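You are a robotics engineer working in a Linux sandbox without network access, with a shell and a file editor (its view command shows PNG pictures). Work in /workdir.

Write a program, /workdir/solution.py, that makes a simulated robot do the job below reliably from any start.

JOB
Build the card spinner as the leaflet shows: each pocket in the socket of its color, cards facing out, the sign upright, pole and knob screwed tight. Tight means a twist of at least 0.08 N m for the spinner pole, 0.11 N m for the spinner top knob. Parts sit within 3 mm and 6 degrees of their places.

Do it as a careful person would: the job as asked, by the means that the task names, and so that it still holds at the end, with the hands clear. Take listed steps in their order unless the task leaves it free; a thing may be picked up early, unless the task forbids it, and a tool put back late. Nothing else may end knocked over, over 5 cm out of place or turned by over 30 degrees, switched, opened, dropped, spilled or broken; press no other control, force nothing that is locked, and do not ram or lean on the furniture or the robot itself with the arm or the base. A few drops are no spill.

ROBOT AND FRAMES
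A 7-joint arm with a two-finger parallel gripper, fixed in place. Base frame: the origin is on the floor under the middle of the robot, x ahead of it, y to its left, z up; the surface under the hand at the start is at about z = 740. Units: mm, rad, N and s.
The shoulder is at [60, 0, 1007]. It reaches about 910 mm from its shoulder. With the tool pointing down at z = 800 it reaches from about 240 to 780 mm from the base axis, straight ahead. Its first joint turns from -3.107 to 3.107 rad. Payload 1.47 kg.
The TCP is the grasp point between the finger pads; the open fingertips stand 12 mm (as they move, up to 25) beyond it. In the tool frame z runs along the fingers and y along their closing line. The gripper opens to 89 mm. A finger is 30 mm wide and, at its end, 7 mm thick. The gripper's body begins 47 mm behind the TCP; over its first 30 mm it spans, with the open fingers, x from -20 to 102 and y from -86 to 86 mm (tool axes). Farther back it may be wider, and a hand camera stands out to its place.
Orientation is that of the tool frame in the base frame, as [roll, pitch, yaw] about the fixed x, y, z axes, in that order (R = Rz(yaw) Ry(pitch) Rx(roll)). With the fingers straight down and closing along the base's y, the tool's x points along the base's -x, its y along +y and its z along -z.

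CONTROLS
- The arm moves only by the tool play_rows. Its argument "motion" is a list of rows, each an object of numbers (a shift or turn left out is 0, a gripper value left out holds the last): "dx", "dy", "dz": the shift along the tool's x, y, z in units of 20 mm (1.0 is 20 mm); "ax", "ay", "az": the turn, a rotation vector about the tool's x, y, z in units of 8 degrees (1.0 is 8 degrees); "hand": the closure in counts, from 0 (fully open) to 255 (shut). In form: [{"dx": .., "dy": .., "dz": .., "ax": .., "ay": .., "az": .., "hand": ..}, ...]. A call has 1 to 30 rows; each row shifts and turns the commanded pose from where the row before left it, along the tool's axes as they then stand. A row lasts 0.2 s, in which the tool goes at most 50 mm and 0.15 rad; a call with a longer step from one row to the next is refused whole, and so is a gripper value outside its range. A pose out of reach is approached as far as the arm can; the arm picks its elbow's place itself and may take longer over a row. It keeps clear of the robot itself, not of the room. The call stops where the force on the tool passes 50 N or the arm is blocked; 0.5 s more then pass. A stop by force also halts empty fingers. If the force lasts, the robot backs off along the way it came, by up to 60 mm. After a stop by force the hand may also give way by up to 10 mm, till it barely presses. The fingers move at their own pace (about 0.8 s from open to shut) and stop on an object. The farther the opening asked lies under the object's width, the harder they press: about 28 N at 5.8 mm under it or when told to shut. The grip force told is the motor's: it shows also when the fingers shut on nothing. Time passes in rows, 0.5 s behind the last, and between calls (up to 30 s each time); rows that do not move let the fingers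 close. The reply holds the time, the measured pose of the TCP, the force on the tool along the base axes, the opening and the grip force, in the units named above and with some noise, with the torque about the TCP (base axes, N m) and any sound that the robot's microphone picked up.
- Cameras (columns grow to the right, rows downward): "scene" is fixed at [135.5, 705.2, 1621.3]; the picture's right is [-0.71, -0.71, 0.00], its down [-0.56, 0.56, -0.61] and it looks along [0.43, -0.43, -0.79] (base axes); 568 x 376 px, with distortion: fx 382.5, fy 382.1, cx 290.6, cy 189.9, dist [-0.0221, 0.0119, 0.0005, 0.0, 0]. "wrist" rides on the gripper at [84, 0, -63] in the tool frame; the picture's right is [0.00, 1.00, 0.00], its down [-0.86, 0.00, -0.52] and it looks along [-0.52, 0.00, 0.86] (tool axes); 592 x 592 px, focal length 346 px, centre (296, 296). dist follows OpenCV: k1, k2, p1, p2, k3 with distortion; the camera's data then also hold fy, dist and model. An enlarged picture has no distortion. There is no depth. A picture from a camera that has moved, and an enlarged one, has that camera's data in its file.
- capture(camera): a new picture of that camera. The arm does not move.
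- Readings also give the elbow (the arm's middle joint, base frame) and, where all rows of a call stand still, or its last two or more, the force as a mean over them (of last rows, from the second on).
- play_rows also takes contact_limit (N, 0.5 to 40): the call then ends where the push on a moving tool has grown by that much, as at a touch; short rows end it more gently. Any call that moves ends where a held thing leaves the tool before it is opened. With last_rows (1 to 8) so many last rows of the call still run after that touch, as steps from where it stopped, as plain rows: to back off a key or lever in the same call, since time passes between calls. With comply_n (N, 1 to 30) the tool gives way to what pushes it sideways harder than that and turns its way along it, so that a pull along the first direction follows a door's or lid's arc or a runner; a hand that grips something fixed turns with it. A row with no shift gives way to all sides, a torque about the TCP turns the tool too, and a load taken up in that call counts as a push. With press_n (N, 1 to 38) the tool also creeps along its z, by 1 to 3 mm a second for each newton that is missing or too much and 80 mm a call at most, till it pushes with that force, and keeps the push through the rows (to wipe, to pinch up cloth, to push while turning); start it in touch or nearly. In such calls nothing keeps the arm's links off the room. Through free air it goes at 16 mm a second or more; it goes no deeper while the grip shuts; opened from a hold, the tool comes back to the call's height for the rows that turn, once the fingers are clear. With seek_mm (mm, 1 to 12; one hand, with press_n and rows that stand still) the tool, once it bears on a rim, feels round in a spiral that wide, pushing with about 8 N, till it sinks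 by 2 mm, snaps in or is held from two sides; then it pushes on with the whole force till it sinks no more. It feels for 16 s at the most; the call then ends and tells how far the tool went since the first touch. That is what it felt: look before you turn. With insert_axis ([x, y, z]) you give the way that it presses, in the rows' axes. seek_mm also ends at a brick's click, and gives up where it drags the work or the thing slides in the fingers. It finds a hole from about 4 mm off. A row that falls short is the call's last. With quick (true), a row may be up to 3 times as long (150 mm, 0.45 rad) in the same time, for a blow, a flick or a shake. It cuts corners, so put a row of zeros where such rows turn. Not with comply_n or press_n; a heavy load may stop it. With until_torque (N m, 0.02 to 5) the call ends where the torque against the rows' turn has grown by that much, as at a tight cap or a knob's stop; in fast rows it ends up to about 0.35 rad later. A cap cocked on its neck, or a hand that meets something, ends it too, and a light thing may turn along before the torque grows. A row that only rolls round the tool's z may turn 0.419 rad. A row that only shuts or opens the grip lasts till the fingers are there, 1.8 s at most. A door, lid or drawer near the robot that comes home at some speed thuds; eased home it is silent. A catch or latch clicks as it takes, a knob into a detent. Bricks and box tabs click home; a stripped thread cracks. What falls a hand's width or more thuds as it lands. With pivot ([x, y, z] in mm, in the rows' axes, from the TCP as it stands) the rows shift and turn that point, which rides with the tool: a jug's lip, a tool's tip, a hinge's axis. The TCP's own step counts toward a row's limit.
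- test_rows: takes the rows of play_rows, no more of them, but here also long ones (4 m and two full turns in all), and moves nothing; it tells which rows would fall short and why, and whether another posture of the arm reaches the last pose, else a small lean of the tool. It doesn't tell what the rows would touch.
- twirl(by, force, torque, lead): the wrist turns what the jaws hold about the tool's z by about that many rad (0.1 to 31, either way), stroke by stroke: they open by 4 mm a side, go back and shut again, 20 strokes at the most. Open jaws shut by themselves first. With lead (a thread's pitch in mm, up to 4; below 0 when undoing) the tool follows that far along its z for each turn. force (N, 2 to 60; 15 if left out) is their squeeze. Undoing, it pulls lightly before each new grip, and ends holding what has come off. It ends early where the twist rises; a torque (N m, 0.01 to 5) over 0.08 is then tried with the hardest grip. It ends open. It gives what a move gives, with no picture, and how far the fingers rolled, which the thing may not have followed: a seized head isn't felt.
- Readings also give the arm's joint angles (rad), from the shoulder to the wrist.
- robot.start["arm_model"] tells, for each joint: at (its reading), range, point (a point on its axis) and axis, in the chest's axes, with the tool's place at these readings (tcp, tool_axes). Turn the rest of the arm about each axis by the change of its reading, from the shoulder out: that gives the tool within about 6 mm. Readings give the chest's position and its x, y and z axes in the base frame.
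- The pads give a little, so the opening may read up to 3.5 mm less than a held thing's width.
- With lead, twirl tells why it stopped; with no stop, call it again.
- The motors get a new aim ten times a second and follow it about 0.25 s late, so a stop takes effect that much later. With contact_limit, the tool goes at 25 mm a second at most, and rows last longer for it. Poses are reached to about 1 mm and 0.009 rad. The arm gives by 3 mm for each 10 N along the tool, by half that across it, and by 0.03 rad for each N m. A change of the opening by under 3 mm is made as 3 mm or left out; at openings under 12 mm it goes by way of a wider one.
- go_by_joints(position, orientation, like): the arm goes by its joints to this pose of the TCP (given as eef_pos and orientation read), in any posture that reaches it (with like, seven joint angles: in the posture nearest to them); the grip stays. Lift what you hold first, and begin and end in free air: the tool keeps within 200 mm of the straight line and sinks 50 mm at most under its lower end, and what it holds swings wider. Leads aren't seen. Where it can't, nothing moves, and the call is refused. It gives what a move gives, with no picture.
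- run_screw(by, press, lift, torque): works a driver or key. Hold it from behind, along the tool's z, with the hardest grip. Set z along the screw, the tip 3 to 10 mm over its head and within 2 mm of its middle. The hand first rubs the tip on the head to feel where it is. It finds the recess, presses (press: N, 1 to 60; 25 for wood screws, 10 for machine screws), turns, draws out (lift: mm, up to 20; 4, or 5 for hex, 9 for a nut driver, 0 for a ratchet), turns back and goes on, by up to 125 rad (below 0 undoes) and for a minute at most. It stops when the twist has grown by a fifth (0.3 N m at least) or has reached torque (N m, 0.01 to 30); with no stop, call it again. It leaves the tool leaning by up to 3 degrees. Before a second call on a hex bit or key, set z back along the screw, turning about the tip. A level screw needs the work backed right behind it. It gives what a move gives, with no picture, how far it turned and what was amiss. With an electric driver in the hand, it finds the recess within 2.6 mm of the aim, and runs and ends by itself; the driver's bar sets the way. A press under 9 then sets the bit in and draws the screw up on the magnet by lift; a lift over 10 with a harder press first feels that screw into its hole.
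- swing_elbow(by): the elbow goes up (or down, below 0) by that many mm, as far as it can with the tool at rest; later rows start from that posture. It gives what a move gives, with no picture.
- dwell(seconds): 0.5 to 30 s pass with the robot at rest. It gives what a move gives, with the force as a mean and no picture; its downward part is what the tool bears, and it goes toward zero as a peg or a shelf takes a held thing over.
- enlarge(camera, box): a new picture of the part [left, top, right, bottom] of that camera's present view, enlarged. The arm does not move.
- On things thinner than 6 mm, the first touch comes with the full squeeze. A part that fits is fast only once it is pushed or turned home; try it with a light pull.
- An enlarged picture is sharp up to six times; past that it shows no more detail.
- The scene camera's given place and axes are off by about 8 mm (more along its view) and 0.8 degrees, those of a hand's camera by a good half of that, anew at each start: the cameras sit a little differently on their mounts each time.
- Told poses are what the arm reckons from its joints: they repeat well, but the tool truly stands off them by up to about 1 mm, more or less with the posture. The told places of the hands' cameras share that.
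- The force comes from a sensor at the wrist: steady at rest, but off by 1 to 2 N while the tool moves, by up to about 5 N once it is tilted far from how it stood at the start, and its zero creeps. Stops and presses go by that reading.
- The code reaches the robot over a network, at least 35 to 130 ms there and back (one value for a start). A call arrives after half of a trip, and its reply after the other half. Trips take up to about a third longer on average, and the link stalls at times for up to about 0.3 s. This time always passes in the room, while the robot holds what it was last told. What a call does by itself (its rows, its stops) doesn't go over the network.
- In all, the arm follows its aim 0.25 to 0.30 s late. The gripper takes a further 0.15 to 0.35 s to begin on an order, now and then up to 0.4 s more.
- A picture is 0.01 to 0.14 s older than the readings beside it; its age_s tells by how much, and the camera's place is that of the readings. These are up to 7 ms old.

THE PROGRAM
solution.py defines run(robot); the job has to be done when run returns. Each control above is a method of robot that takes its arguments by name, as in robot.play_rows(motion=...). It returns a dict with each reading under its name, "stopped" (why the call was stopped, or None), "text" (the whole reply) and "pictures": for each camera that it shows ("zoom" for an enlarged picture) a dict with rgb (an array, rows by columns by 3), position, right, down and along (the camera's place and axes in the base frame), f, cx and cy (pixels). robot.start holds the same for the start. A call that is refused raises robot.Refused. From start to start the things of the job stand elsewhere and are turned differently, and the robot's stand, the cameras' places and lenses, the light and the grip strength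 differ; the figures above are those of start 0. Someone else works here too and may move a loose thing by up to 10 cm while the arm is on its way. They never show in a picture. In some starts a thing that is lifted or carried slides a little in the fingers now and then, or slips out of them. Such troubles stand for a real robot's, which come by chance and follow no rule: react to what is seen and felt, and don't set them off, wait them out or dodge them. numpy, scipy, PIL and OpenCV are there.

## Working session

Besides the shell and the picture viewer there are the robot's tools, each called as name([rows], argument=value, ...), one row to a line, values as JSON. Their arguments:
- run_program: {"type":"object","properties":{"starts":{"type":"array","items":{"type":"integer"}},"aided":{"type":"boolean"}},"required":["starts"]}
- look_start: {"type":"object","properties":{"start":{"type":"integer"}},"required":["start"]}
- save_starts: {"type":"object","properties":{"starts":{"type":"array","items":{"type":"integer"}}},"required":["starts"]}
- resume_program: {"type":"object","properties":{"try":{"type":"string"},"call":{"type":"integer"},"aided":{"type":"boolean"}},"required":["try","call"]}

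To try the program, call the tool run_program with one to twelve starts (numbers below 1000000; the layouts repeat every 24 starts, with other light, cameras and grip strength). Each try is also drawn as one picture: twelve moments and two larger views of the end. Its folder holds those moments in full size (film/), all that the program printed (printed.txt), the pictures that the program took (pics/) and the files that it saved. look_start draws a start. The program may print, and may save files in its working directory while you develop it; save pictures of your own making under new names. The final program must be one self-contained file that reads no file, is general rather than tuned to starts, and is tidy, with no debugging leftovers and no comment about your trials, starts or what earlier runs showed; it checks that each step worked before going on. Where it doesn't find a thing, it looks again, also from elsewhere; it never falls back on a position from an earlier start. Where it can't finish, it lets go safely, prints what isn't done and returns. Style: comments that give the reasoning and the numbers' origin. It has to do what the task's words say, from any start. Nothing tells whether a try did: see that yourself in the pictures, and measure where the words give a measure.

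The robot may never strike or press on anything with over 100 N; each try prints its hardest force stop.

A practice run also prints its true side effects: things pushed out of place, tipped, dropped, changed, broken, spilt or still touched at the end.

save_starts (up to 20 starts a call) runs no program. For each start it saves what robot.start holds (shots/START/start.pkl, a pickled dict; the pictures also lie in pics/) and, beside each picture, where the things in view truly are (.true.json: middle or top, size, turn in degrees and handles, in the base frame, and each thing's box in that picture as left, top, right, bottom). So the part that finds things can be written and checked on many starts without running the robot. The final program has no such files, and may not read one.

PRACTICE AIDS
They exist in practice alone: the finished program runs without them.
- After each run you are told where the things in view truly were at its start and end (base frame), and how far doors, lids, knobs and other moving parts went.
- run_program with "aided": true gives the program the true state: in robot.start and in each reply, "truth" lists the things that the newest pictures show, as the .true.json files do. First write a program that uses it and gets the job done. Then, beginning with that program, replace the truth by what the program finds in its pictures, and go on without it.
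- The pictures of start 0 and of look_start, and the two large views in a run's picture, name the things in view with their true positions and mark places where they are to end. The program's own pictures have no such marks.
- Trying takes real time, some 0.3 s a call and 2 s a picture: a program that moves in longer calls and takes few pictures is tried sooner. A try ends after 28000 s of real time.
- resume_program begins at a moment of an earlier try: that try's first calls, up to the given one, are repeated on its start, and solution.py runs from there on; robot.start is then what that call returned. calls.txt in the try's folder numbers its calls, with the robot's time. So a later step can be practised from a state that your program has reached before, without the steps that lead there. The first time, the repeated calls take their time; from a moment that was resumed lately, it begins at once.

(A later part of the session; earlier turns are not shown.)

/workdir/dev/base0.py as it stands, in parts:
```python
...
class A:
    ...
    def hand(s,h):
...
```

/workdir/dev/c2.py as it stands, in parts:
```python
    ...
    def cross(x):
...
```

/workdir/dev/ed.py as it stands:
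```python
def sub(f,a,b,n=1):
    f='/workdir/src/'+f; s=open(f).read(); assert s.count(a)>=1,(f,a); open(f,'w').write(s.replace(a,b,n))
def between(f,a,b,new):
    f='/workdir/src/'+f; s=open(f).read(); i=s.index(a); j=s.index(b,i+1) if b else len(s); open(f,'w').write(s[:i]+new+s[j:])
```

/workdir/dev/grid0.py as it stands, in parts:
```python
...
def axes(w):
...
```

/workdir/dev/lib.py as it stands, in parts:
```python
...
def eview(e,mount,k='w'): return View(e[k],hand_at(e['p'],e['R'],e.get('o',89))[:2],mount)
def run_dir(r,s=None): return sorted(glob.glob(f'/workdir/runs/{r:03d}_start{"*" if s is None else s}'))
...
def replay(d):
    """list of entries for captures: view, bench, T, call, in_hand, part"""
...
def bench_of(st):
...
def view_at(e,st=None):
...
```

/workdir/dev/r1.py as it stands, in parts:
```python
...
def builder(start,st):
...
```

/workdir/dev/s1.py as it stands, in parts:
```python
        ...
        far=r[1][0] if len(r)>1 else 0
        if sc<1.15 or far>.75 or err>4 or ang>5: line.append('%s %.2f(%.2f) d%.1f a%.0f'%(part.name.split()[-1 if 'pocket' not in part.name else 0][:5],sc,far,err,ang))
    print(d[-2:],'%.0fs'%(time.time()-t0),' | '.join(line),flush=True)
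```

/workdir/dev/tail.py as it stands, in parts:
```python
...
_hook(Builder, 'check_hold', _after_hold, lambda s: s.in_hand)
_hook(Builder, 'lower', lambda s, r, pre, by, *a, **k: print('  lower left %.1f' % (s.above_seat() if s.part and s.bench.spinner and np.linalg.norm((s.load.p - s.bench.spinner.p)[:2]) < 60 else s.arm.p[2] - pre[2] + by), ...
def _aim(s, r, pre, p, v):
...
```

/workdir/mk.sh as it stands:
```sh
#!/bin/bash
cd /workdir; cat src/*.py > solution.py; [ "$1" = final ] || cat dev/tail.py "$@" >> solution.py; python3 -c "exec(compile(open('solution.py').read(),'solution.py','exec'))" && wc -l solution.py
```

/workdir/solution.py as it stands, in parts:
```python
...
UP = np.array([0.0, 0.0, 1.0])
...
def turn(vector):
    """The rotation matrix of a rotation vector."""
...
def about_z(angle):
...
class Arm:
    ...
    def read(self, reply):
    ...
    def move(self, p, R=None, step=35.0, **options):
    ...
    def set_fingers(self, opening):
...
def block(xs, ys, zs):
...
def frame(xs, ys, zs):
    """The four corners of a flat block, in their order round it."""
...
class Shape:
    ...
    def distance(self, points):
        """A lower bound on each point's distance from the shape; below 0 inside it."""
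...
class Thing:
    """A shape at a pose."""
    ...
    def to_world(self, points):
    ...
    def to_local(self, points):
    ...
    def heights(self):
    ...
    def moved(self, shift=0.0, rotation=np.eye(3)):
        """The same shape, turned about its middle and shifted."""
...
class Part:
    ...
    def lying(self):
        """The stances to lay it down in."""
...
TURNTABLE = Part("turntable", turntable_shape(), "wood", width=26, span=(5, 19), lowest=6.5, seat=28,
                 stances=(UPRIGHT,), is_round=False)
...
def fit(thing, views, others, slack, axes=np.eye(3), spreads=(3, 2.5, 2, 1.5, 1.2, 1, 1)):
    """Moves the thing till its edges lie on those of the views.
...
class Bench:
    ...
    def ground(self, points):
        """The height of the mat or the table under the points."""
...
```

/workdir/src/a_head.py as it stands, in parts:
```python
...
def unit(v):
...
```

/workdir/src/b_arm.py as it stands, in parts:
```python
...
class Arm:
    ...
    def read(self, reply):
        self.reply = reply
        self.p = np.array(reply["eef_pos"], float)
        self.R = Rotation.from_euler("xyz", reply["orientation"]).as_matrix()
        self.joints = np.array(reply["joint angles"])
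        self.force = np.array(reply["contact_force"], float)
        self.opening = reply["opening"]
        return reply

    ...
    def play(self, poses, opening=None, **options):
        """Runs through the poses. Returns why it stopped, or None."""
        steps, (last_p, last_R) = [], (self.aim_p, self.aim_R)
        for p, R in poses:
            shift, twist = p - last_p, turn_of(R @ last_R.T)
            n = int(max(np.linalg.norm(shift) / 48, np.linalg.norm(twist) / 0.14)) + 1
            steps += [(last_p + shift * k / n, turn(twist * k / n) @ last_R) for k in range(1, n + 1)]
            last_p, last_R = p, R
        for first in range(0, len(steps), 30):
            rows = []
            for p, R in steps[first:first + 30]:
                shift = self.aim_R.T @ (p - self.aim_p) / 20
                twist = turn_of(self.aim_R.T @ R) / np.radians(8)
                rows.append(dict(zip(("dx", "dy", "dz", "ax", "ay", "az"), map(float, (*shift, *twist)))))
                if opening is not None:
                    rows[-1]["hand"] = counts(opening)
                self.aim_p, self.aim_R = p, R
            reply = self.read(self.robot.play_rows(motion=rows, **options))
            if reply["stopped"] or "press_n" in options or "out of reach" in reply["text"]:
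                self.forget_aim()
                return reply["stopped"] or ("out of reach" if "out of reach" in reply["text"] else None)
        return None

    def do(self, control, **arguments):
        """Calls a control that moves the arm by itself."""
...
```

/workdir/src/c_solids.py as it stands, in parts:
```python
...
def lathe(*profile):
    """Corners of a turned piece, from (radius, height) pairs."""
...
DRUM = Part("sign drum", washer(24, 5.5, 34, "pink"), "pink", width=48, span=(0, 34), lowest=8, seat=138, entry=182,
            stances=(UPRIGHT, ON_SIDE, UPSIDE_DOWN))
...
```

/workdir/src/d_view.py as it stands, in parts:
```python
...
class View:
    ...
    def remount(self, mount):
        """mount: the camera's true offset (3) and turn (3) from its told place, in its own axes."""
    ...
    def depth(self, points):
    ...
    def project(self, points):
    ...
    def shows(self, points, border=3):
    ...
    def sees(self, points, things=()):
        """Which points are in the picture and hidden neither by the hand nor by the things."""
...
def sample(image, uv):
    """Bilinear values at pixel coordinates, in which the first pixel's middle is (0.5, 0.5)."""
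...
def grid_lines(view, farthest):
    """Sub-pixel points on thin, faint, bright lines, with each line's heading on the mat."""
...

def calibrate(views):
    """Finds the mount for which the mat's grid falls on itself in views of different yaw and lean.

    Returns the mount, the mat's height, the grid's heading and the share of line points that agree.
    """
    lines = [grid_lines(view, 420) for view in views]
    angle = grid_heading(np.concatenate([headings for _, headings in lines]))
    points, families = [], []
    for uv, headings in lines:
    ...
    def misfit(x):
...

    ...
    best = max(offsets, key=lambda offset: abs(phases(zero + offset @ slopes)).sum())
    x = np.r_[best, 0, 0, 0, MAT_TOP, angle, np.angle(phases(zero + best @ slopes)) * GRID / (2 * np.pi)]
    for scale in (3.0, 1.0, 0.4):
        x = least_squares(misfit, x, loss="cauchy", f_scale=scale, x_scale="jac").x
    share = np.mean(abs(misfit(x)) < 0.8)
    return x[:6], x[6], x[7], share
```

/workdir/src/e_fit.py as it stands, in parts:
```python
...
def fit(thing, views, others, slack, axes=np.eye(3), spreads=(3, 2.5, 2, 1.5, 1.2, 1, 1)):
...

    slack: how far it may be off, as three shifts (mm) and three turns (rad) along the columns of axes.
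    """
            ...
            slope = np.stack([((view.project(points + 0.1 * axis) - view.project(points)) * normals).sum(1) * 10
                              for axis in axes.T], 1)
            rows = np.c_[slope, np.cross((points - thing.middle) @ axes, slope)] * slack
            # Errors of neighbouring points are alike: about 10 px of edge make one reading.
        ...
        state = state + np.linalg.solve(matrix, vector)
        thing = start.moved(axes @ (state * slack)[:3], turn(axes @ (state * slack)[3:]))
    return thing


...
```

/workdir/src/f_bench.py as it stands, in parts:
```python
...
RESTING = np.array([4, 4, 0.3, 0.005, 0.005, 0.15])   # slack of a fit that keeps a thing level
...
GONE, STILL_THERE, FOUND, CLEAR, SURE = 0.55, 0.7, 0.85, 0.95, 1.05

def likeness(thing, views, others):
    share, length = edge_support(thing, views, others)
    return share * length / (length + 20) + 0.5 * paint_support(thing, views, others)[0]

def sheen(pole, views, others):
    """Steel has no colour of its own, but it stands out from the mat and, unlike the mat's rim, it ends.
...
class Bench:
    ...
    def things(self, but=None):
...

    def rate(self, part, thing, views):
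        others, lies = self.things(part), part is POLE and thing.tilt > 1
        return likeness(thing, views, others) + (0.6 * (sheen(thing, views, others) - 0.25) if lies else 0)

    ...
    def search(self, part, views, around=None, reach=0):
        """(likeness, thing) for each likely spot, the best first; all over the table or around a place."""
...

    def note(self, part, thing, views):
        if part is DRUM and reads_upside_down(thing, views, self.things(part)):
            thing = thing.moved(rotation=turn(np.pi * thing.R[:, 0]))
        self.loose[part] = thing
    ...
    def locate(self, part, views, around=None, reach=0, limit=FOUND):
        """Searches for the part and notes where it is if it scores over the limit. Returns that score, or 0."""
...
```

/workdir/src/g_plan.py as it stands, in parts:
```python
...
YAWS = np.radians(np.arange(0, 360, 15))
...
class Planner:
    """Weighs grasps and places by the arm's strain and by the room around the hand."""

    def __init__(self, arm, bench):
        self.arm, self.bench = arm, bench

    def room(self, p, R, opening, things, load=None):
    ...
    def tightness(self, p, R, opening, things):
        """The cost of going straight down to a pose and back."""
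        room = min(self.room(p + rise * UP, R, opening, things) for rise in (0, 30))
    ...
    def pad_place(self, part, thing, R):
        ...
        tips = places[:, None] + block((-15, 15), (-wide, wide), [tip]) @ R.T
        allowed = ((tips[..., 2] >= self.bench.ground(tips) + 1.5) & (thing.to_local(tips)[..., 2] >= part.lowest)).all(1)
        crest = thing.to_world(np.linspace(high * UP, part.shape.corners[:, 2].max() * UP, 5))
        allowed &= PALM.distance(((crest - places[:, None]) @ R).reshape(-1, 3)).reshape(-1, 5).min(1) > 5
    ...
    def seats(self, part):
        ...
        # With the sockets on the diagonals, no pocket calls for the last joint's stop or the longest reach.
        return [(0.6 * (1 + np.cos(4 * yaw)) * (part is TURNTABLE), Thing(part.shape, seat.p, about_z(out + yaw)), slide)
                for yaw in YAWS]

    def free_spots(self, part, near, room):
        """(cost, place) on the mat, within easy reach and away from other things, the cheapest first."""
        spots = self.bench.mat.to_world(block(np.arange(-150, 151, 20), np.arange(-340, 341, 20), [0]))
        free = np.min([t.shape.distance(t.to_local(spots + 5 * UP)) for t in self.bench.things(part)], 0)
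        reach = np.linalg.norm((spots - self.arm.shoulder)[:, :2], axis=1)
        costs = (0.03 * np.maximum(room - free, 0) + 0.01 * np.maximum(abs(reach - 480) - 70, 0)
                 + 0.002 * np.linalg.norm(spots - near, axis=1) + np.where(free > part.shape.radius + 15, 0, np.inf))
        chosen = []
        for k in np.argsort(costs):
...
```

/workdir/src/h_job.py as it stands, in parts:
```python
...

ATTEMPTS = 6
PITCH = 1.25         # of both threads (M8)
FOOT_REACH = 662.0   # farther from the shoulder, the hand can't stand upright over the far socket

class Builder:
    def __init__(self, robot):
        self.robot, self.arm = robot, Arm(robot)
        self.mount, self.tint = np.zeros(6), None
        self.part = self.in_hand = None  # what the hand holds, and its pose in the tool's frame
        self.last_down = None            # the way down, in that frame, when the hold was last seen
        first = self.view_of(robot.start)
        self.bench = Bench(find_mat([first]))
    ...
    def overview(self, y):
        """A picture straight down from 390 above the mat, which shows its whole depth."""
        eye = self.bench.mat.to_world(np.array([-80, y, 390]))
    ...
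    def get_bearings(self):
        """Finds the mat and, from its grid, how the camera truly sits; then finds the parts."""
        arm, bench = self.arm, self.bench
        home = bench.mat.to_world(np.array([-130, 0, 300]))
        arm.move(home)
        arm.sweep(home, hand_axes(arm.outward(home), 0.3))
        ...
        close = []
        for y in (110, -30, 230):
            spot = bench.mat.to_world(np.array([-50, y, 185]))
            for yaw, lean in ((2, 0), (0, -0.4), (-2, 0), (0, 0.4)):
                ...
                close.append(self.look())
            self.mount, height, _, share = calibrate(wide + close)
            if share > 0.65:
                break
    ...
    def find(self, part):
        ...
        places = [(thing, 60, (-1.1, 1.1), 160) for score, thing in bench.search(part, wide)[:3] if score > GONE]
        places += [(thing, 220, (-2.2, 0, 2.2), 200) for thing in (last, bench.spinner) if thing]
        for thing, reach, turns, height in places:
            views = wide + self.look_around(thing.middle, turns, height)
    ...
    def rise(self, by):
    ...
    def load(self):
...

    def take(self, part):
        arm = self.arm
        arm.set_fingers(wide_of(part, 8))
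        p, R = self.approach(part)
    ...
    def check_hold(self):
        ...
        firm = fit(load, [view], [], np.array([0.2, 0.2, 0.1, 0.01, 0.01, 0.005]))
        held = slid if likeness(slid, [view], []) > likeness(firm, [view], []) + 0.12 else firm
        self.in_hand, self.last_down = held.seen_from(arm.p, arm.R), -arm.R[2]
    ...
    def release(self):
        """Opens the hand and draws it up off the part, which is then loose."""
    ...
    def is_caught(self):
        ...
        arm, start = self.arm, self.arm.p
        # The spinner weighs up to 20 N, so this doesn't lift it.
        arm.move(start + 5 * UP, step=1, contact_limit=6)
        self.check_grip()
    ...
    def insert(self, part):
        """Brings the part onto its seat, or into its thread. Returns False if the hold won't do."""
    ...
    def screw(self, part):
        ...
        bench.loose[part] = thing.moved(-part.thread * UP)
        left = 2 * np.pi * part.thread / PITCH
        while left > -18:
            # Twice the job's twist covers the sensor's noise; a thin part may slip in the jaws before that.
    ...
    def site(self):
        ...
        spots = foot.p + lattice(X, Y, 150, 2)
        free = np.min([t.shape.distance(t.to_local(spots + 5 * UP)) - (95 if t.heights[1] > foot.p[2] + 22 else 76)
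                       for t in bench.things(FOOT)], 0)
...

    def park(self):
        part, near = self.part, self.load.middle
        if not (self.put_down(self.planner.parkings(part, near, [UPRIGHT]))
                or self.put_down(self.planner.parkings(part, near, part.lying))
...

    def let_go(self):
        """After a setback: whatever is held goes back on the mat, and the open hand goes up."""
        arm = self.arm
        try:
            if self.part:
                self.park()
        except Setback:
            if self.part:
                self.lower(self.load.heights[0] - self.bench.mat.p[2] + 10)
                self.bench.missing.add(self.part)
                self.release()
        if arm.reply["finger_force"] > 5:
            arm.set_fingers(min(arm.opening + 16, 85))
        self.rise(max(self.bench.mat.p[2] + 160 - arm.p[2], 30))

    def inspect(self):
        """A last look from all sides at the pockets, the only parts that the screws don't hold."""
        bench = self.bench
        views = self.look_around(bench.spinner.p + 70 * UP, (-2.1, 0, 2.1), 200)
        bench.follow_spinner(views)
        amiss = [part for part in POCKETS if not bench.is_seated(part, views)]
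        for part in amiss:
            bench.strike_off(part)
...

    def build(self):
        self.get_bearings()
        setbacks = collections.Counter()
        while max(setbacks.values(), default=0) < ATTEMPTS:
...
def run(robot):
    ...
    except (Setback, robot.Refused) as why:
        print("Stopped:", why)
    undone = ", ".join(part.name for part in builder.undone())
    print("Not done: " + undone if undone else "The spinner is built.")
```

View /workdir/runs/020_start148/film.png

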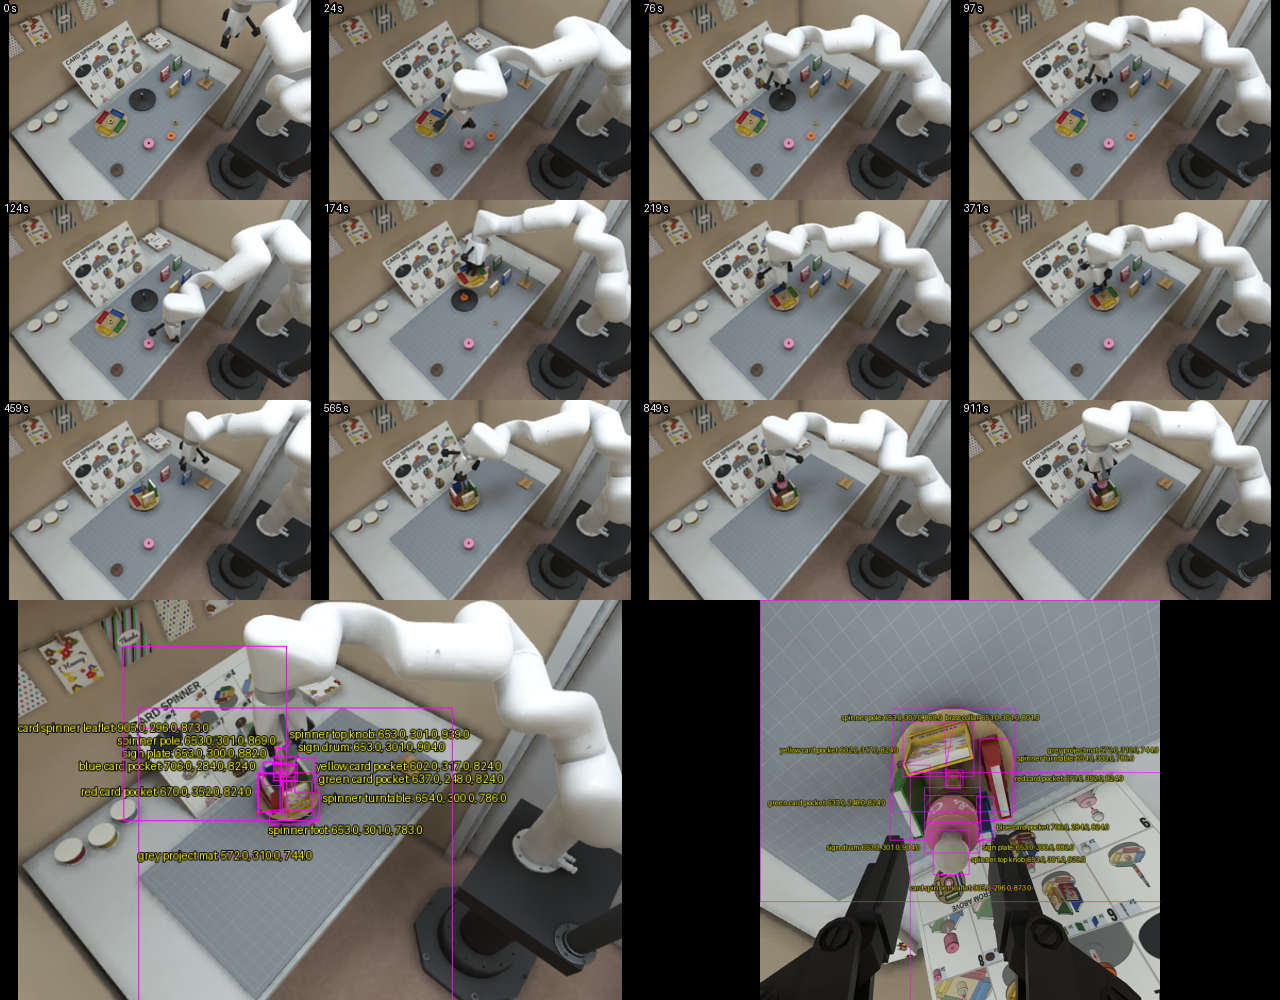

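```bash
cd /workdir && python3 - <<'E'
import sys; sys.path.insert(0,'dev')
from ed import *
between('h_job.py','    def let_go(self):','    def inspect(self):','''    def let_go(self):
        """After a setback: whatever is held goes back on the mat, and the open hand goes up."""
        arm = self.arm
        if self.part:
            try:
                self.park()
            except (Setback, self.robot.Refused) as why:
                print("putting it back:", why)
        if self.part:
            # With no way to a free spot, it is set down gently on whatever is under it.
            arm.move(arm.aim_p - (self.load.heights[0] - self.bench.mat.p[2] + 10) * UP, step=4, contact_limit=4)
            self.bench.missing.add(self.part)
            self.release()
        if arm.reply["finger_force"] > 5:
            arm.set_fingers(min(arm.opening + 16, 85))
        self.rise(max(self.bench.mat.p[2] + 160 - arm.p[2], 30))

    def withdraw(self):
        """Takes the hand a good 100 above the knob, whose top is 208 over the mat."""
        self.rise(max(self.bench.mat.p[2] + 350 - self.arm.p[2], 0))

''')
sub('h_job.py','''        print("Stopped:", why)
''','''        print("Stopped:", why)
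    builder.withdraw()
''')
sub('g_plan.py','''        spots = self.bench.mat.to_world(block(np.arange(-150, 151, 20), np.arange(-340, 341, 20), [0]))
''','''        cells = block(np.arange(-150, 151, 20), np.arange(-340, 341, 20), [0])
        spots = self.bench.mat.to_world(cells)
''')
sub('g_plan.py','''        costs = (0.03 * np.maximum(room - free, 0) + 0.01 * np.maximum(abs(reach - 480) - 70, 0)
                 + 0.002 * np.linalg.norm(spots - near, axis=1) + np.where(free > part.shape.radius + 15, 0, np.inf))
''','''        # The table ends just before the mat, so a part that topples or rolls there could fall off it.
        brink = np.maximum(-70 - cells[:, 0], 0)
        costs = (0.03 * np.maximum(room - free, 0) + 0.01 * (np.maximum(abs(reach - 480) - 70, 0) + brink)
                 + 0.002 * np.linalg.norm(spots - near, axis=1) + np.where(free > part.shape.radius + 15, 0, np.inf))
''')
E
./mk.sh final && python3 - <<'E'
import ast,re
src=open('/workdir/solution.py').read()
tree=ast.parse(src)
names=set()
for n in ast.walk(tree):
    if isinstance(n,(ast.FunctionDef,ast.ClassDef)): names.add(n.name)
    if isinstance(n,ast.Attribute) and isinstance(n.ctx,ast.Store): names.add(n.attr)
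for n in tree.body:
    if isinstance(n,ast.Assign):
        for t in n.targets:
            for x in ast.walk(t):
                if isinstance(x,ast.Name): names.add(x.id)
    if isinstance(n,(ast.Import,ast.ImportFrom)):
        for a in n.names: names.add(a.asname or a.name)
print('used once:',[k for k in sorted(names) if len(re.findall(r'\b'+k+r'\b',src))<2])
# unused locals and arguments
for f in ast.walk(tree):
    if isinstance(f,ast.FunctionDef):
        st={x.id for x in ast.walk(f) if isinstance(x,ast.Name) and isinstance(x.ctx,ast.Store)}|{a.arg for a in f.args.args}
        ld={x.id for x in ast.walk(f) if isinstance(x,ast.Name) and isinstance(x.ctx,ast.Load)}
        u=st-ld-{'_','self'}
        if u: print(f.name,u)
print('long lines',[(i+1,len(l)) for i,l in enumerate(src.split('\n')) if len(l)>120])
print([l.strip() for l in src.split('\n') if re.search(r'\b(trial|run\b|runs|start \d|practice|debug|truth|seed\b|layout)',l) and ('#' in l or '"""' in l)])
E
grep -n "axes=\|axes)" src/e_fit.py src/f_bench.py src/h_job.py | head -20
```

```text
1936 solution.py
used once: ['run']
approach {'arm'}
long lines [(1223, 122), (1261, 121)]
["# The mat's rim is an odd grey too, but it runs on for far longer than a part."]
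src/e_fit.py:37:def fit(thing, views, others, slack, axes=np.eye(3), spreads=(3, 2.5, 2, 1.5, 1.2, 1, 1)):
src/f_bench.py:69:        found.append((box.max() * (1 + 0.3 * np.cos(heading(middle) - heading(axes[:, 0]))), middle, axes))
src/h_job.py:128:        for k, (at, axes) in enumerate([*stops, (arm.within_reach(p, R), R)]):
src/h_job.py:133:            stopped = arm.sweep(at, axes) if across else arm.move(at, axes)
```

```bash
cd /workdir && python3 - <<'E'
import sys; sys.path.insert(0,'dev')
from ed import *
sub('e_fit.py','slack, axes=np.eye(3), spreads','slack, spreads')
sub('e_fit.py','as three shifts (mm) and three turns (rad) along the columns of axes.','as three shifts (mm) and three turns (rad) in the base frame.')
sub('e_fit.py','for axis in axes.T], 1)','for axis in np.eye(3)], 1)')
sub('e_fit.py','np.cross((points - thing.middle) @ axes, slope)','np.cross(points - thing.middle, slope)')
sub('e_fit.py','start.moved(axes @ (state * slack)[:3], turn(axes @ (state * slack)[3:]))','start.moved((state * slack)[:3], turn((state * slack)[3:]))')
sub('h_job.py','''        arm, bench = self.arm, self.bench
        views, last = [], None
''','''        bench, views, last = self.bench, [], None
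''')
sub('g_plan.py','''        allowed = ((tips[..., 2] >= self.bench.ground(tips) + 1.5) & (thing.to_local(tips)[..., 2] >= part.lowest)).all(1)
''','''        allowed = (tips[..., 2] >= self.bench.ground(tips) + 1.5).all(1)
        allowed &= (thing.to_local(tips)[..., 2] >= part.lowest).all(1)
''')
sub('g_plan.py','''        return [(0.6 * (1 + np.cos(4 * yaw)) * (part is TURNTABLE), Thing(part.shape, seat.p, about_z(out + yaw)), slide)
                for yaw in YAWS]
''','''        costs = 0.6 * (1 + np.cos(4 * YAWS)) * (part is TURNTABLE)
        return [(cost, Thing(part.shape, seat.p, about_z(out + yaw)), slide) for cost, yaw in zip(costs, YAWS)]
''')
sub('b_arm.py','''        self.force = np.array(reply["contact_force"], float)
''','')
sub('d_view.py','''    Returns the mount, the mat's height, the grid's heading and the share of line points that agree.''','''    Returns the mount, the mat's height and the share of line points that agree.''')
sub('d_view.py','''    share = np.mean(abs(misfit(x)) < 0.8)
    return x[:6], x[6], x[7], share
''','''    return x[:6], x[6], np.mean(abs(misfit(x)) < 0.8)
''')
sub('h_job.py','self.mount, height, _, share = calibrate','self.mount, height, share = calibrate')
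E
grep -n "\.force\b" src/*.py; sed -i "s/s.arm.force/s.arm.reply['contact_force']/" dev/tail.py
./mk.sh final; grep -n "fit(" solution.py | grep -v "def \|misfit" | cut -c1-170; python3 - <<'E'
import re
s=open('/workdir/solution.py').read()
print('triple blanks', [s[:m.start()].count('\n')+1 for m in re.finditer(r'\n\n\n\n',s)])
print('long lines',[(i+1,len(l)) for i,l in enumerate(s.split('\n')) if len(l)>120])
E
```

```text
1934 solution.py
994:        level = fit(self.levelled(part, thing), views, others, RESTING, spreads=WIDE)
998:            propped = fit(thing, views, others, PROPPED, spreads=WIDE)
1038:        found = [fit(thing, views, others, RESTING * [0.3, 0.3, 0.3, 2, 2, 0.2]) for thing in found]
1097:            if part in self.missing or likeness(fit(thing, [view], others, RESTING), [view], others) < GONE:
1106:            self.loose[POLE] = fit(self.loose[POLE], views, self.things(POLE), RESTING * [0.5, 0.5, 1, 2, 2, 0.1])
1108:        thing = fit(self.loose[part], views, self.things(part), RESTING, spreads=WIDE)
1118:        spinner = fit(self.spinner, views, others, slack)
1123:            tries = [fit(t, views, others, slack * 3, spreads=(10, 8, 6, *WIDE))
1139:        seen = fit(mate, [view], self.things(part.mate), np.array([1, 1, 0.05, 0.008, 0.008, 0.01]))
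1146:        seen = fit(seat, views, others, RESTING / 3)
1496:        bench.mat = fit(mat, wide, [], np.array([15, 15, 0.01, 1e-5, 1e-5, 0.003]), spreads=(10, 8, 6, 4, 3, 2, 1.5))
1653:        held = fit(self.load, [self.look()], [], np.array([1, 1, 0.1, 0.01, 0.01, 0.01]), spreads=WIDE)
1666:        slid = fit(slid, [view], [], np.array([0.3 + swung, 0.3 + swung, 2, 0.02, 0.02, 0.03]), spreads=WIDE)
1667:        firm = fit(load, [view], [], np.array([0.2, 0.2, 0.1, 0.01, 0.01, 0.005]))
1791:        thing = fit(thing, [self.look()], bench.things(part), np.array([1, 1, 0.1, 0.003, 0.003, 0.001]), spreads=WIDE)
triple blanks [253, 714]
long lines []
```

```bash
cd /workdir && cat dev/lib.py && cat dev/q5.py | head -30 && ls runs | grep -E "^0(1[3-9]|20)" | tr '\n' ' '
```

```text
import sys,glob,pickle,json
sys.path.insert(0,'/workdir'); sys.path.insert(0,'/workdir/dev')
from mont import mont
from off import load,matframe
for _f in sorted(glob.glob('/workdir/src/*.py')): exec(compile(open(_f).read(),_f,'exec'))
np.set_printoptions(precision=2,suppress=True,linewidth=170)
def rlog(r): return pickle.load(open(glob.glob(f'/workdir/runs/{r:03d}_*/log.pkl')[0],'rb'))
def rect(view,o,ex,ey,hx,hy,s=6,step=5):
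    X,Y=np.meshgrid(np.arange(-hx,hx,1/s)+.5/s,np.arange(hy,-hy,-1/s)-.5/s)
    im=sample(view.rgb,view.project(np.array(o)+X[...,None]*ex+Y[...,None]*ey))[...,::-1].copy()
    for x in range(-hx//step*step,hx,step):
        u=int((x+hx)*s); cv2.line(im,(u,0),(u,8),(0,0,255)); 
        if x%(2*step)==0: cv2.putText(im,str(x),(u-8,20),0,.4,(0,0,255))
        for y in range(-hy//step*step,hy,step): cv2.circle(im,(u,int((hy-y)*s)),1,(255,0,255),-1)
    for y in range(-hy//step*step,hy,step):
        if y%(2*step)==0: cv2.putText(im,str(y),(2,int((hy-y)*s)+4),0,.4,(0,0,255))
    return im
NAMES={'spinner foot':FOOT,'bearing ring':RING,'spinner turntable':TURNTABLE,'brass collar':COLLAR,'spinner pole':POLE,'sign plate':PLATE,'sign drum':DRUM,'spinner top knob':KNOB,'pole peg holder':HOLDER,**{p.colour+' card pocket':p for p in POCKETS}}
TRUE={p:n for n,p in NAMES.items()}
def true_thing(x,dz=0):
    sh=NAMES[x['name']].shape; R=about_z(np.radians(x['yaw']))
    if sh is KNOB.shape and x['tilt']>10: R=R@turn([0,-np.radians(x['tilt']),0])
    t=Thing(sh,[0,0,0],R); t=t.moved(np.array(x['centre'])-t.middle)
    if x['tilt']<3: t.p[2]=x['foot_top_z'][0]
    t.p[2]+=dz
    return t
def things_of(T): return {n:true_thing(x) for n,x in T.items() if n in NAMES}
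MOUNTS=pickle.load(open('/workdir/dev/mounts.pkl','rb'))
def draw(view,things,others=(),s=1,im=None,hand=False,col=(0,255,0)):
    if im is None: im=cv2.resize(view.rgb[...,::-1],None,fx=s,fy=s,interpolation=cv2.INTER_CUBIC)
    for t in things:
        P,n,w=outline(t,view,[o for o in list(things)+list(others) if o is not t])
        for u in view.project(P)*s: cv2.circle(im,(int(u[0]),int(u[1])),0 if s<2 else 1,col,-1)
    if hand:
        h=view.hand; view.hand=[]
        for t in h:
            P,n,w=outline(t,view,[o for o in h if o is not t])
            for u in view.project(P)*s: cv2.circle(im,(int(u[0]),int(u[1])),1,(0,255,255),-1)
        view.hand=h
    return im
def crop(view,t,others=(),size=300,things=None,margin=1.25):
    c=view.project(t.middle); r=view.f*t.shape.radius/view.depth(t.middle)*margin; s=size/(2*r)
    A=np.array([[s,0,size/2-c[0]*s+s/2-.5],[0,s,size/2-c[1]*s+s/2-.5]])
    im=cv2.warpAffine(view.rgb[...,::-1].copy(),A,(size,size),flags=cv2.INTER_CUBIC)
    for k,x in enumerate(things or [t]):
        P,n,w=outline(x,view,others)
        for u in (view.project(P)-c)*s+size/2: cv2.circle(im,(int(u[0]),int(u[1])),0 if size<400 else 1,[(0,255,0),(255,0,255),(0,255,255)][k%3],-1)
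    return im
def put(im,txt,y=12): cv2.putText(im,txt,(2,y),0,.42,(0,0,0),3); cv2.putText(im,txt,(2,y),0,.42,(255,255,255),1); return im
def eview(e,mount,k='w'): return View(e[k],hand_at(e['p'],e['R'],e.get('o',89))[:2],mount)
def run_dir(r,s=None): return sorted(glob.glob(f'/workdir/runs/{r:03d}_start{"*" if s is None else s}'))
def load_run(d):
    """list of dicts: pic, p, R, o, T (truth so far), call"""
    L=pickle.load(open(d+'/log.pkl','rb')); files=sorted(glob.glob(d+'/pics/*.png'),key=lambda f:int(f.split('/')[-1].split('_')[0])); files=[f for f in files if not f.split('/')[-1].startswith('000_')]
    out=[]; T={}; k=0
    for i,(name,kw,e) in enumerate(L):
        if 'eef_pos' in e: p=np.array(e['eef_pos']); R=Rotation.from_euler('xyz',e['orientation']).as_matrix(); o=e['opening']
        t=e.get('truth',[]); t=t['things'] if isinstance(t,dict) else t
        T={**T,**{x['name']:x for x in t}}
        for c,pic in (e.get('pictures') or {}).items():
            if 'rgb' not in pic:
                pic=dict(pic); pic['rgb']=cv2.imread(files[k])[...,::-1].copy(); k+=1
            out.append(dict(cam=c if c!='zoom' else 'zoom '+kw['camera'],w=pic,p=p,R=R,o=o,T=T,now={x['name'] for x in t},call=i))
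    return out
def survey_views(d):
    E=[e for e in load_run(d) if e['cam']=='wrist']; vs=[eview(e,np.zeros(6)) for e in E[:8]]
    m,z,a,sh=calibrate(vs[1:]); [v.remount(m) for v in vs]
    return vs,z,a,E[7]['T']
BYNAME={p.name:p for p in [*STEPS,HOLDER]}
def replay(d):
    """list of entries for captures: view, bench, T, call, in_hand, part"""
    L=pickle.load(open(d+'/log.pkl','rb')); out=[]
    for e in load_run(d):
        if e['cam']!='wrist': continue
        st=L[e['call']][2].get('state'); e['st']=st; out.append(e)
    return out
def bench_of(st):
    b=Bench(Thing(MAT,*st['mat'])); b.loose={BYNAME[n]:Thing(BYNAME[n].shape,*q) for n,q in st['loose'].items()}
    b.built=[BYNAME[n] for n in st['built']]; b.missing={BYNAME[n] for n in st['missing']}
    if st['spinner']: b.spinner=Thing(assembly(*b.built),*st['spinner'])
    return b
def view_at(e,st=None):
    st=st or e['st']; v=eview(e,st['mount'])
    if st['tint'] is not None:
        o=Builder.__new__(Builder); o.bench=bench_of(st); o.tint=st['tint']; o.judge_grey(v)
    return v
def load_at(e):
    st=e['st']; return Thing(BYNAME[st['part']].shape,*st['in_hand']).carried_to(e['p'],e['R']) if st['part'] else None
from lib import *
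import collections
T=collections.defaultdict(list); F=collections.defaultdict(list); rng=np.random.default_rng(0)
for d in sum([run_dir(int(r)) for r in sys.argv[1].split(',')],[]):
    R=replay(d); low=[]
    for e in R[8::2]:
        st=e['st']
        if not st or st['tint'] is None or st['part']: continue
        b=bench_of(st); v=view_at(e)
        for part,t in b.loose.items():
            x=e['T'].get(TRUE[part]); oth=b.things(part)
            if part is POLE or x is None or np.linalg.norm(t.middle-x['centre'])>5 or v.depth(t.middle)>450 or in_sight(t,v,oth)<.6: continue
            s=b.rate(part,fit(t,[v],oth,RESTING),[v]); T[part.name].append(s)
            if s<.7: low.append((part.name,e['call'],round(s,2),int(v.depth(t.middle)),round(in_sight(t,v,oth),1)))
            u=t.moved(np.r_[rng.uniform(-90,90,2),0])
            if np.linalg.norm(u.middle-t.middle)>50 and in_sight(u,v,oth)>.6 and min(u.gap(o) for o in oth)>0:
                F[part.name].append(b.rate(part,fit(u,[v],oth,RESTING),[v]))
    print(d[-12:],low)
for k in T: print('%-14s'%k,len(T[k]),'true',np.percentile(T[k],[0,2,10,50]),len(F[k]),'false',np.percentile(F[k] or [0],[50,90,98,100]))
013_start48 013_start50 013_start54 013_start69 014_start52 014_start72 014_start74 014_start93 015_start101 015_start103 015_start104 015_start107 015_start117 015_start119 015_start97 015_start99 016_start129 016_start130 016_start131 016_start141 017_start128 017_start130 017_start132 017_start141 018_start128 018_start132 018_start133 018_start141 019_start152 019_start153 019_start154 019_start156 019_start157 019_start158 019_start159 019_start160 020_start148 020_start161 020_start162 020_start163 020_start164 020_start166 020_start184 
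```

```bash
cd /workdir/dev && cat > m1.py <<'E'
from lib import *
import warnings
seen=set(); rows=[]
for d in sum([run_dir(r) for r in (13,14,15,16,17,18,19,20)],[]):
    s=d.split('start')[-1]
    if s in seen: continue
    seen.add(s)
    R=replay(d); vs=[eview(e,np.zeros(6)) for e in R[1:8]]
    m,z,sh=calibrate(vs)
    # the drum's lettering: margin of the upright test in the views used when it was taken
    gains=[]
    for e in R[8:]:
        st=e['st']
        if not st or st['part'] or 'sign drum' not in st['loose']: continue
        t=Thing(DRUM.shape,*st['loose']['sign drum']); v=view_at(e)
        if t.tilt>0.5 or v.depth(t.middle)>330 or not v.shows(t.middle): continue
        low=np.concatenate([lathe((24, z)) @ about_z(z).T for z in np.arange(7, 15, 0.25)])
        both=t.to_world(np.stack([low, low*[1,1,-1]+34*UP])); oth=bench_of(st).things(DRUM)
        facing=(unit(low*[1,1,0])@t.R.T*unit(v.eye-both)).sum(-1)>0.25
        ok=(facing&[v.sees(p,oth) for p in both]).all(0)
        r,g,_=np.moveaxis(sample(v.log,v.project(both)),-1,0)
        if ok.sum()>100: gains.append(np.subtract(*(g-r))[ok].mean())
    print(s,'%.2f'%sh,'%.1f'%z,'[%.2f..%.2f]'%(min(gains,default=9),max(gains,default=9)),end=' | ',flush=True)
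E
timeout 570 python3 m1.py
```

```text
48 0.74 748.2 [0.03..0.16] | 50 0.88 749.3 [0.06..0.14] | 54 0.91 748.7 [0.20..0.20] | 69 0.83 748.7 [0.10..0.17] | 52 0.89 748.4 [0.13..0.16] | 72 0.91 749.0 [0.05..0.17] | 74 0.87 749.3 [0.09..0.15] | 93 0.80 748.5 [0.09..0.21] | 101 0.88 749.6 [0.06..0.15] | 103 0.92 749.2 [0.14..0.18] | 104 0.82 749.4 [0.14..0.16] | 107 0.91 749.7 [0.15..0.19] | 117 0.84 749.2 [0.08..0.17] | 119 0.88 749.1 [0.12..0.19] | 97 0.88 748.9 [0.08..0.16] | 99 0.90 749.5 [0.14..0.19] | 129 0.78 749.1 [9.00..9.00] | 130 0.90 748.7 [0.04..0.04] | 131 0.83 749.7 [9.00..9.00] | 141 0.89 749.2 [0.13..0.17] | 128 0.90 749.0 [0.14..0.15] | 132 0.88 749.9 [0.11..0.20] | 133 0.91 749.7 [0.09..0.21] | 152 0.88 749.2 [0.13..0.19] | 153 0.67 748.5 [0.10..0.16] | 154 0.82 749.1 [0.11..0.19] | 156 0.81 749.3 [0.12..0.16] | 157 0.80 749.0 [0.08..0.16] | 158 0.88 748.5 [0.09..0.15] | 159 0.77 749.0 [0.03..0.21] | 160 0.87 748.6 [0.12..0.16] | 148 0.89 749.0 [0.08..0.14] | 161 0.82 748.0 [0.12..0.13] | 162 0.92 748.3 [0.12..0.15] | 163 0.89 749.0 [0.15..0.15] | 164 0.90 749.0 [0.09..0.21] | 166 0.89 749.2 [0.09..0.16] | 184 0.89 749.0 [0.14..0.21] | 
```

```bash
cd /workdir/dev && cat > m2.py <<'E'
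from lib import *
rng=np.random.default_rng(0)
def spoil(e,blur,noise):
    w=dict(e['w']); x=w['rgb'].astype(np.float32)
    if blur: x=cv2.GaussianBlur(x,(0,0),blur)
    w['rgb']=np.clip(x+rng.normal(0,noise,x.shape[:2])[...,None]+rng.normal(0,noise,x.shape),0,255).astype(np.uint8)
    return dict(e,w=w)
for r,s in ((19,153),(13,48),(19,159),(20,162)):
    R=replay(run_dir(r,s)[0])[1:8]
    m0,z0,sh=calibrate([eview(e,np.zeros(6)) for e in R])
    print(s,'%.2f'%sh,m0*[1,1,1,57,57,57],'n',[len(grid_lines(eview(e,m0),420)[0]) for e in R], 'mean',R[3]['w']['rgb'].mean().round())
    for blur,noise in ((0,1.5),(0,3),(0.7,0.7),(0.7,1.5),(1.0,2.5)):
        vs=[eview(spoil(e,blur,noise),np.zeros(6)) for e in R]
        m,z,sh=calibrate(vs)
        print('   ',blur,noise,'%.2f'%sh,((m-m0)*[1,1,1,57,57,57]).round(2),'%.1f'%(z-z0),[len(grid_lines(v,420)[0]) for v in vs])
E
timeout 570 python3 m2.py; python3 - <<'E'
import sys; sys.path.insert(0,'/workdir/dev')
from lib import *
a=replay(run_dir(19,153)[0]); b=replay(run_dir(20,162)[0])
ims=[]
for R in (a,b):
    e=R[4]; v=eview(e,np.zeros(6)); im=v.rgb[...,::-1].copy()
    im2=im.copy()
    for u in grid_lines(v,420)[0]: im2[int(min(u[1],591)),int(min(u[0],591))]=(0,0,255)
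    ims.append(np.hstack([im[100:400,50:500],im2[100:400,50:500]]))
cv2.imwrite('/tmp/g.png',np.vstack(ims))
E
```

```text
153 0.67 [-1.69  3.8   8.66 -0.19 -0.22  0.32] n [1266, 2455, 1994, 9718, 5726, 7615, 10836] mean 107.0
    0 1.5 0.65 [ 0.26 -0.05  0.09 -0.   -0.05 -0.02] -0.1 [1289, 2366, 1928, 9749, 5779, 7895, 11268]
    0 3 0.66 [ 0.26 -0.11  0.02 -0.02 -0.05 -0.01] 0.0 [1248, 2074, 1652, 9411, 5738, 7099, 10427]
    0.7 0.7 0.68 [ 0.1  -0.16  0.07 -0.02 -0.01 -0.03] -0.1 [1176, 2136, 2541, 9280, 5739, 7005, 10726]
    0.7 1.5 0.69 [ 0.14 -0.07  0.04 -0.01 -0.03 -0.02] -0.0 [1080, 1876, 2225, 9180, 5650, 7037, 10357]
    1.0 2.5 0.65 [ 0.29 -0.45  0.01 -0.09 -0.06 -0.02] -0.0 [865, 1090, 1512, 7187, 4569, 5418, 7781]
48 0.74 [-1.59  2.5   5.97 -0.39 -0.59  0.  ] n [1119, 3116, 2895, 8647, 6176, 6573, 11280] mean 134.0
    0 1.5 0.72 [ 0.02 -0.1   0.1  -0.01 -0.01  0.  ] -0.1 [1100, 2935, 2738, 9023, 6368, 6846, 11677]
    0 3 0.69 [ 0.1  -0.06 -0.06 -0.01 -0.02 -0.02] 0.0 [1080, 2465, 2387, 9767, 6590, 7374, 11835]
    0.7 0.7 0.73 [ 0.05  0.13 -0.08  0.02 -0.01 -0.01] 0.0 [1184, 2788, 3058, 9186, 6081, 6564, 11742]
    0.7 1.5 0.72 [-0.07  0.07 -0.08  0.01  0.02 -0.01] 0.0 [1129, 2519, 2937, 9137, 6106, 6717, 11494]
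    1.0 2.5 0.64 [ 0.03 -0.43  0.07 -0.07  0.01 -0.02] -0.2 [1229, 1751, 2000, 8043, 5721, 6239, 9890]
159 0.77 [ 0.65  2.4  -7.02 -0.2  -0.07  0.07] n [636, 1483, 1212, 8473, 6172, 6015, 10238] mean 110.0
    0 1.5 0.78 [-0.08 -0.03  0.01 -0.    0.02 -0.  ] -0.0 [665, 1397, 1174, 8935, 6481, 6655, 10537]
    0 3 0.76 [-0.08  0.1   0.07  0.02  0.02 -0.01] -0.0 [701, 1045, 920, 8315, 5538, 6046, 9912]
    0.7 0.7 0.78 [ 0.01 -0.1  -0.09 -0.03  0.01 -0.02] 0.1 [452, 1132, 1800, 9045, 6419, 6146, 10750]
    0.7 1.5 0.73 [-0.11 -0.02 -0.02 -0.01  0.03 -0.01] 0.1 [508, 1059, 1602, 9247, 6536, 6631, 10821]
    1.0 2.5 0.70 [-0.06 -0.31 -0.08 -0.07  0.02 -0.02] -0.0 [430, 541, 1023, 7930, 5623, 5750, 9352]
162 0.92 [-4.55  0.38  3.88 -0.03  0.43  0.21] n [925, 2360, 2853, 7931, 6833, 4866, 10821] mean 140.0
    0 1.5 0.92 [-0.01  0.1  -0.04  0.01 -0.    0.  ] 0.0 [839, 2316, 2744, 8012, 6869, 5002, 10779]
    0 3 0.88 [ 0.06  0.09 -0.02  0.02 -0.02  0.01] 0.0 [977, 2270, 2493, 8511, 7521, 6003, 11434]
    0.7 0.7 0.90 [-0.02  0.05  0.01  0.01  0.    0.01] 0.0 [695, 2137, 3188, 8280, 6942, 5078, 11075]
    0.7 1.5 0.87 [-0.03  0.08 -0.01  0.01  0.01 -0.  ] 0.0 [803, 1890, 3086, 8356, 6985, 5171, 11174]
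    1.0 2.5 0.83 [ 0.03  0.01  0.   -0.   -0.01  0.01] 0.1 [746, 1221, 2287, 7217, 6437, 5228, 10267]
```

View /tmp/g.png

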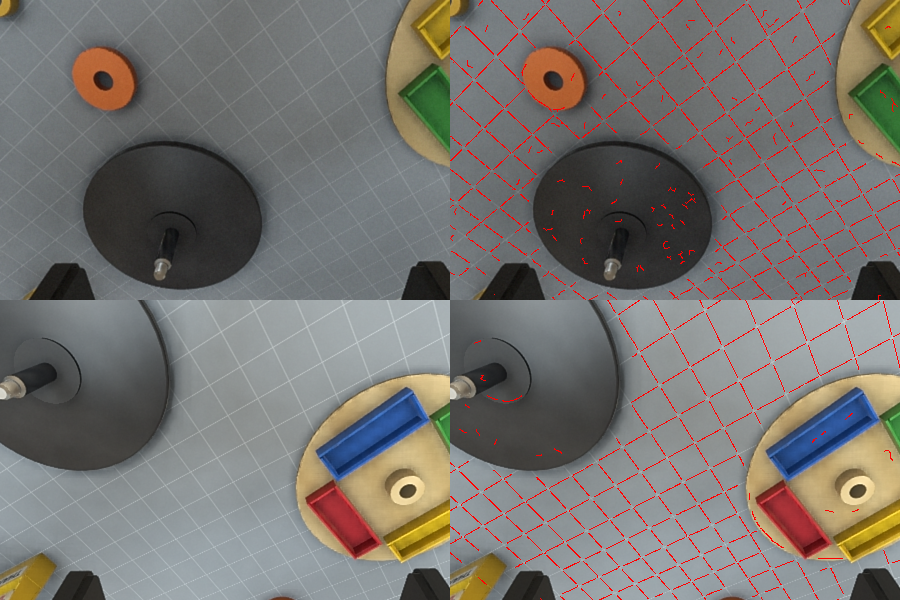

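```bash
cd /workdir/dev && cat > m3.py <<'E'
from lib import *
import inspect
src=open('/workdir/src/d_view.py').read(); i=src.index('def calibrate')
code=src[i:].replace('def calibrate(views)','def cal2(views,force=None)').replace('    x = np.r_[best,','    best = best if force is None else force\n    x = np.r_[best,').replace('    return x[:6], x[6], np.mean(abs(misfit(x)) < 0.8)','    ok=abs(misfit(x))<0.8; cut=np.cumsum([len(p) for p in points])[:-1]\n    return x[:6],x[6],ok.mean(),np.array([o.mean() for o in np.split(ok,cut)])')
exec(code)
rng=np.random.default_rng(1)
for r,s in ((19,153),(13,48),(20,162)):
    R=replay(run_dir(r,s)[0])[1:8]
    print(s,sorted(k for k in R[0]['w']),R[0]['w']['f'])
    vs=[eview(e,np.zeros(6)) for e in R]
    m0,z0,sh,per=cal2(vs); print('  right %.2f'%sh,per)
    out=[]
    for k in range(10):
        for v in vs: v.remount(np.zeros(6))
        m,z,sh,per=cal2(vs,m0[:3]+unit(rng.normal(size=3))*rng.uniform(12,30))
        if np.linalg.norm((m-m0)[:3])>1.5: out.append('%.2f(%.2f)'%(sh,per.min()))
    print('  wrong',out)
E
timeout 570 python3 m3.py
```

```text
153 ['age_s', 'along', 'cx', 'cy', 'down', 'f', 'position', 'rgb', 'right'] 346.3
  right 0.67 [0.8  0.35 0.29 0.84 0.91 0.86 0.91]
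  wrong ['0.29(0.15)', '0.53(0.20)', '0.59(0.00)', '0.57(0.36)', '0.39(0.13)', '0.55(0.01)', '0.33(0.10)', '0.39(0.13)']
48 ['age_s', 'along', 'cx', 'cy', 'down', 'f', 'position', 'rgb', 'right'] 346.3
  right 0.74 [0.86 0.65 0.53 0.87 0.71 0.89 0.65]
  wrong ['0.56(0.25)', '0.56(0.25)', '0.41(0.13)', '0.57(0.04)', '0.57(0.04)', '0.33(0.05)', '0.58(0.00)', '0.44(0.12)', '0.44(0.14)']
162 ['age_s', 'along', 'cx', 'cy', 'down', 'f', 'position', 'rgb', 'right'] 346.3
  right 0.92 [0.98 0.83 0.89 0.95 0.96 0.92 0.91]
  wrong ['0.46(0.21)', '0.55(0.03)', '0.55(0.09)', '0.37(0.03)', '0.51(0.26)', '0.58(0.00)', '0.44(0.11)', '0.56(0.02)']
```

```bash
cd /workdir && python3 - <<'E'
import sys; sys.path.insert(0,'dev')
from ed import *
sub('h_job.py','''        for y in (110, -30, 230):
''','''        # A wrong match of the repeating grid suits only some views, so with more of them less proof will do.
        for y, enough in ((110, 0.65), (-30, 0.6), (230, 0.45)):
''')
sub('h_job.py','if share > 0.65:','if share > enough:')
sub('h_job.py','''ATTEMPTS = 6
''','''ATTEMPTS = 6         # setbacks at one step before the job is given up
''')
sub('h_job.py','''class Builder:
''','''class Builder:
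    """Does the steps, each checked by picture or by feel.

    Touches end at 2.5 to 8 N, which is just above the 1 to 2 N that the force is off by in motion.
    """

''')
sub('h_job.py','''        """A picture straight down from 390 above the mat, which shows its whole depth."""''','''        """A picture straight down from 390 above the mat: 670 wide there, so three show all of it."""''')
sub('h_job.py','''        places += [(thing, 220, (-2.2, 0, 2.2), 200) for thing in (last, bench.spinner) if thing]
''','''        # It may have been moved by 100 and have rolled as far again, or the spinner may hide it.
        places += [(thing, 220, (-2.2, 0, 2.2), 200) for thing in (last, bench.spinner) if thing]
''')
sub('h_job.py','''        held = slid if likeness''','''        # A freer fit always scores a little better, so a slide has to win clearly.
        held = slid if likeness''')
sub('h_job.py','''        # The spinner weighs up to 20 N, so this doesn't lift it.
''','''        # The foot alone weighs 16 N, so this doesn't lift the spinner; the arm gives by 2 mm.
''')
sub('h_job.py','''        free = np.min([t.shape.distance(t.to_local(spots + 5 * UP)) - (95''','''        # The foot's radius is 75; the turntable's is 84, but it passes over low things.
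        free = np.min([t.shape.distance(t.to_local(spots + 5 * UP)) - (95''')
sub('h_job.py','''        left = 2 * np.pi * part.thread / PITCH
''','''        left = 2 * np.pi * part.thread / PITCH  # rad; three turns more are allowed for slipping jaws
''')
sub('h_job.py','''    def take(self, part):
''','''    def take(self, part):
        """Grips the part, and checks by the opening that it is there."""
''')
sub('h_job.py','''    def park(self):
''','''    def park(self):
        """Puts the held part on the mat: upright if the hold allows it, else lying."""
''')
sub('h_job.py','''    def build(self):
''','''    def build(self):
        """Works through the steps; after a setback it looks anew and goes on with what is due."""
''')
sub('g_plan.py','''    """Weighs grasps and places by the arm's strain and by the room around the hand."""
''','''    """Weighs grasps and places by the arm's strain and by the room around the hand.

    Costs only rank the choices: 1 is as bad as a grasp that leans by 1 rad, and infinity rules one out.
    """
''')
sub('g_plan.py','''        """The cost of going straight down to a pose and back."""''','''        """The cost of going straight down to a pose and back. Arm and pictures may be off by 2.5 together."""''')
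sub('b_arm.py','''        """Runs through the poses. Returns why it stopped, or None."""''','''        """Runs through the poses, in rows under the robot's 50 mm and 0.15 rad. Returns why it stopped, or None."""''')
sub('f_bench.py','''def likeness(thing, views, others):
''','''def likeness(thing, views, others):
    """How well the views bear a thing out, by its edges and its colours. A short outline proves less."""
''')
sub('f_bench.py','''    def rate(self, part, thing, views):
''','''    def rate(self, part, thing, views):
        """likeness(), which for the lying pole also counts its sheen."""
''')
sub('f_bench.py','''    def note(self, part, thing, views):
''','''    def note(self, part, thing, views):
        """Records a loose part's pose. Only its lettering tells which way up the drum is."""
''')
sub('f_bench.py','''            if part in self.missing or likeness(fit(thing, [view], others, RESTING), [view], others) < GONE:
                self.missing.add(part)
                self.locate(part, [view], thing.middle, 130, CLEAR)
''','''            if part in self.missing or likeness(fit(thing, [view], others, RESTING), [view], others) < GONE:
                self.missing.add(part)
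                self.locate(part, [view], thing.middle, 130, CLEAR)  # things get moved by up to 100
''')
E
sed -i 's/m,z,a,sh=calibrate(vs\[1:\])/m,z,sh=calibrate(vs[1:]); a=0/' dev/lib.py
python3 - <<'E'
import re
for f in ('c_solids','g_plan','d_view','e_fit','f_bench','h_job','b_arm','a_head'):
    p=f'/workdir/src/{f}.py'; s=open(p).read().rstrip('\n')+'\n'; open(p,'w').write(s)
E
./mk.sh final; python3 - <<'E'
import re
s=open('/workdir/solution.py').read()
print('triple blanks', [s[:m.start()].count('\n')+1 for m in re.finditer(r'\n\n\n\n',s)])
print('long lines',[(i+1,len(l)) for i,l in enumerate(s.split('\n')) if len(l)>120])
print([l for l in s.split('\n') if re.search(r'\bopen\(|pickle|truth|TRUTH',l)])
E
cp solution.py dev/final_v1.py; md5sum solution.py
```

```text
1949 solution.py
triple blanks []
long lines []
[]
6c7d18f003f1312d51588c1fcb97cc04  solution.py
```

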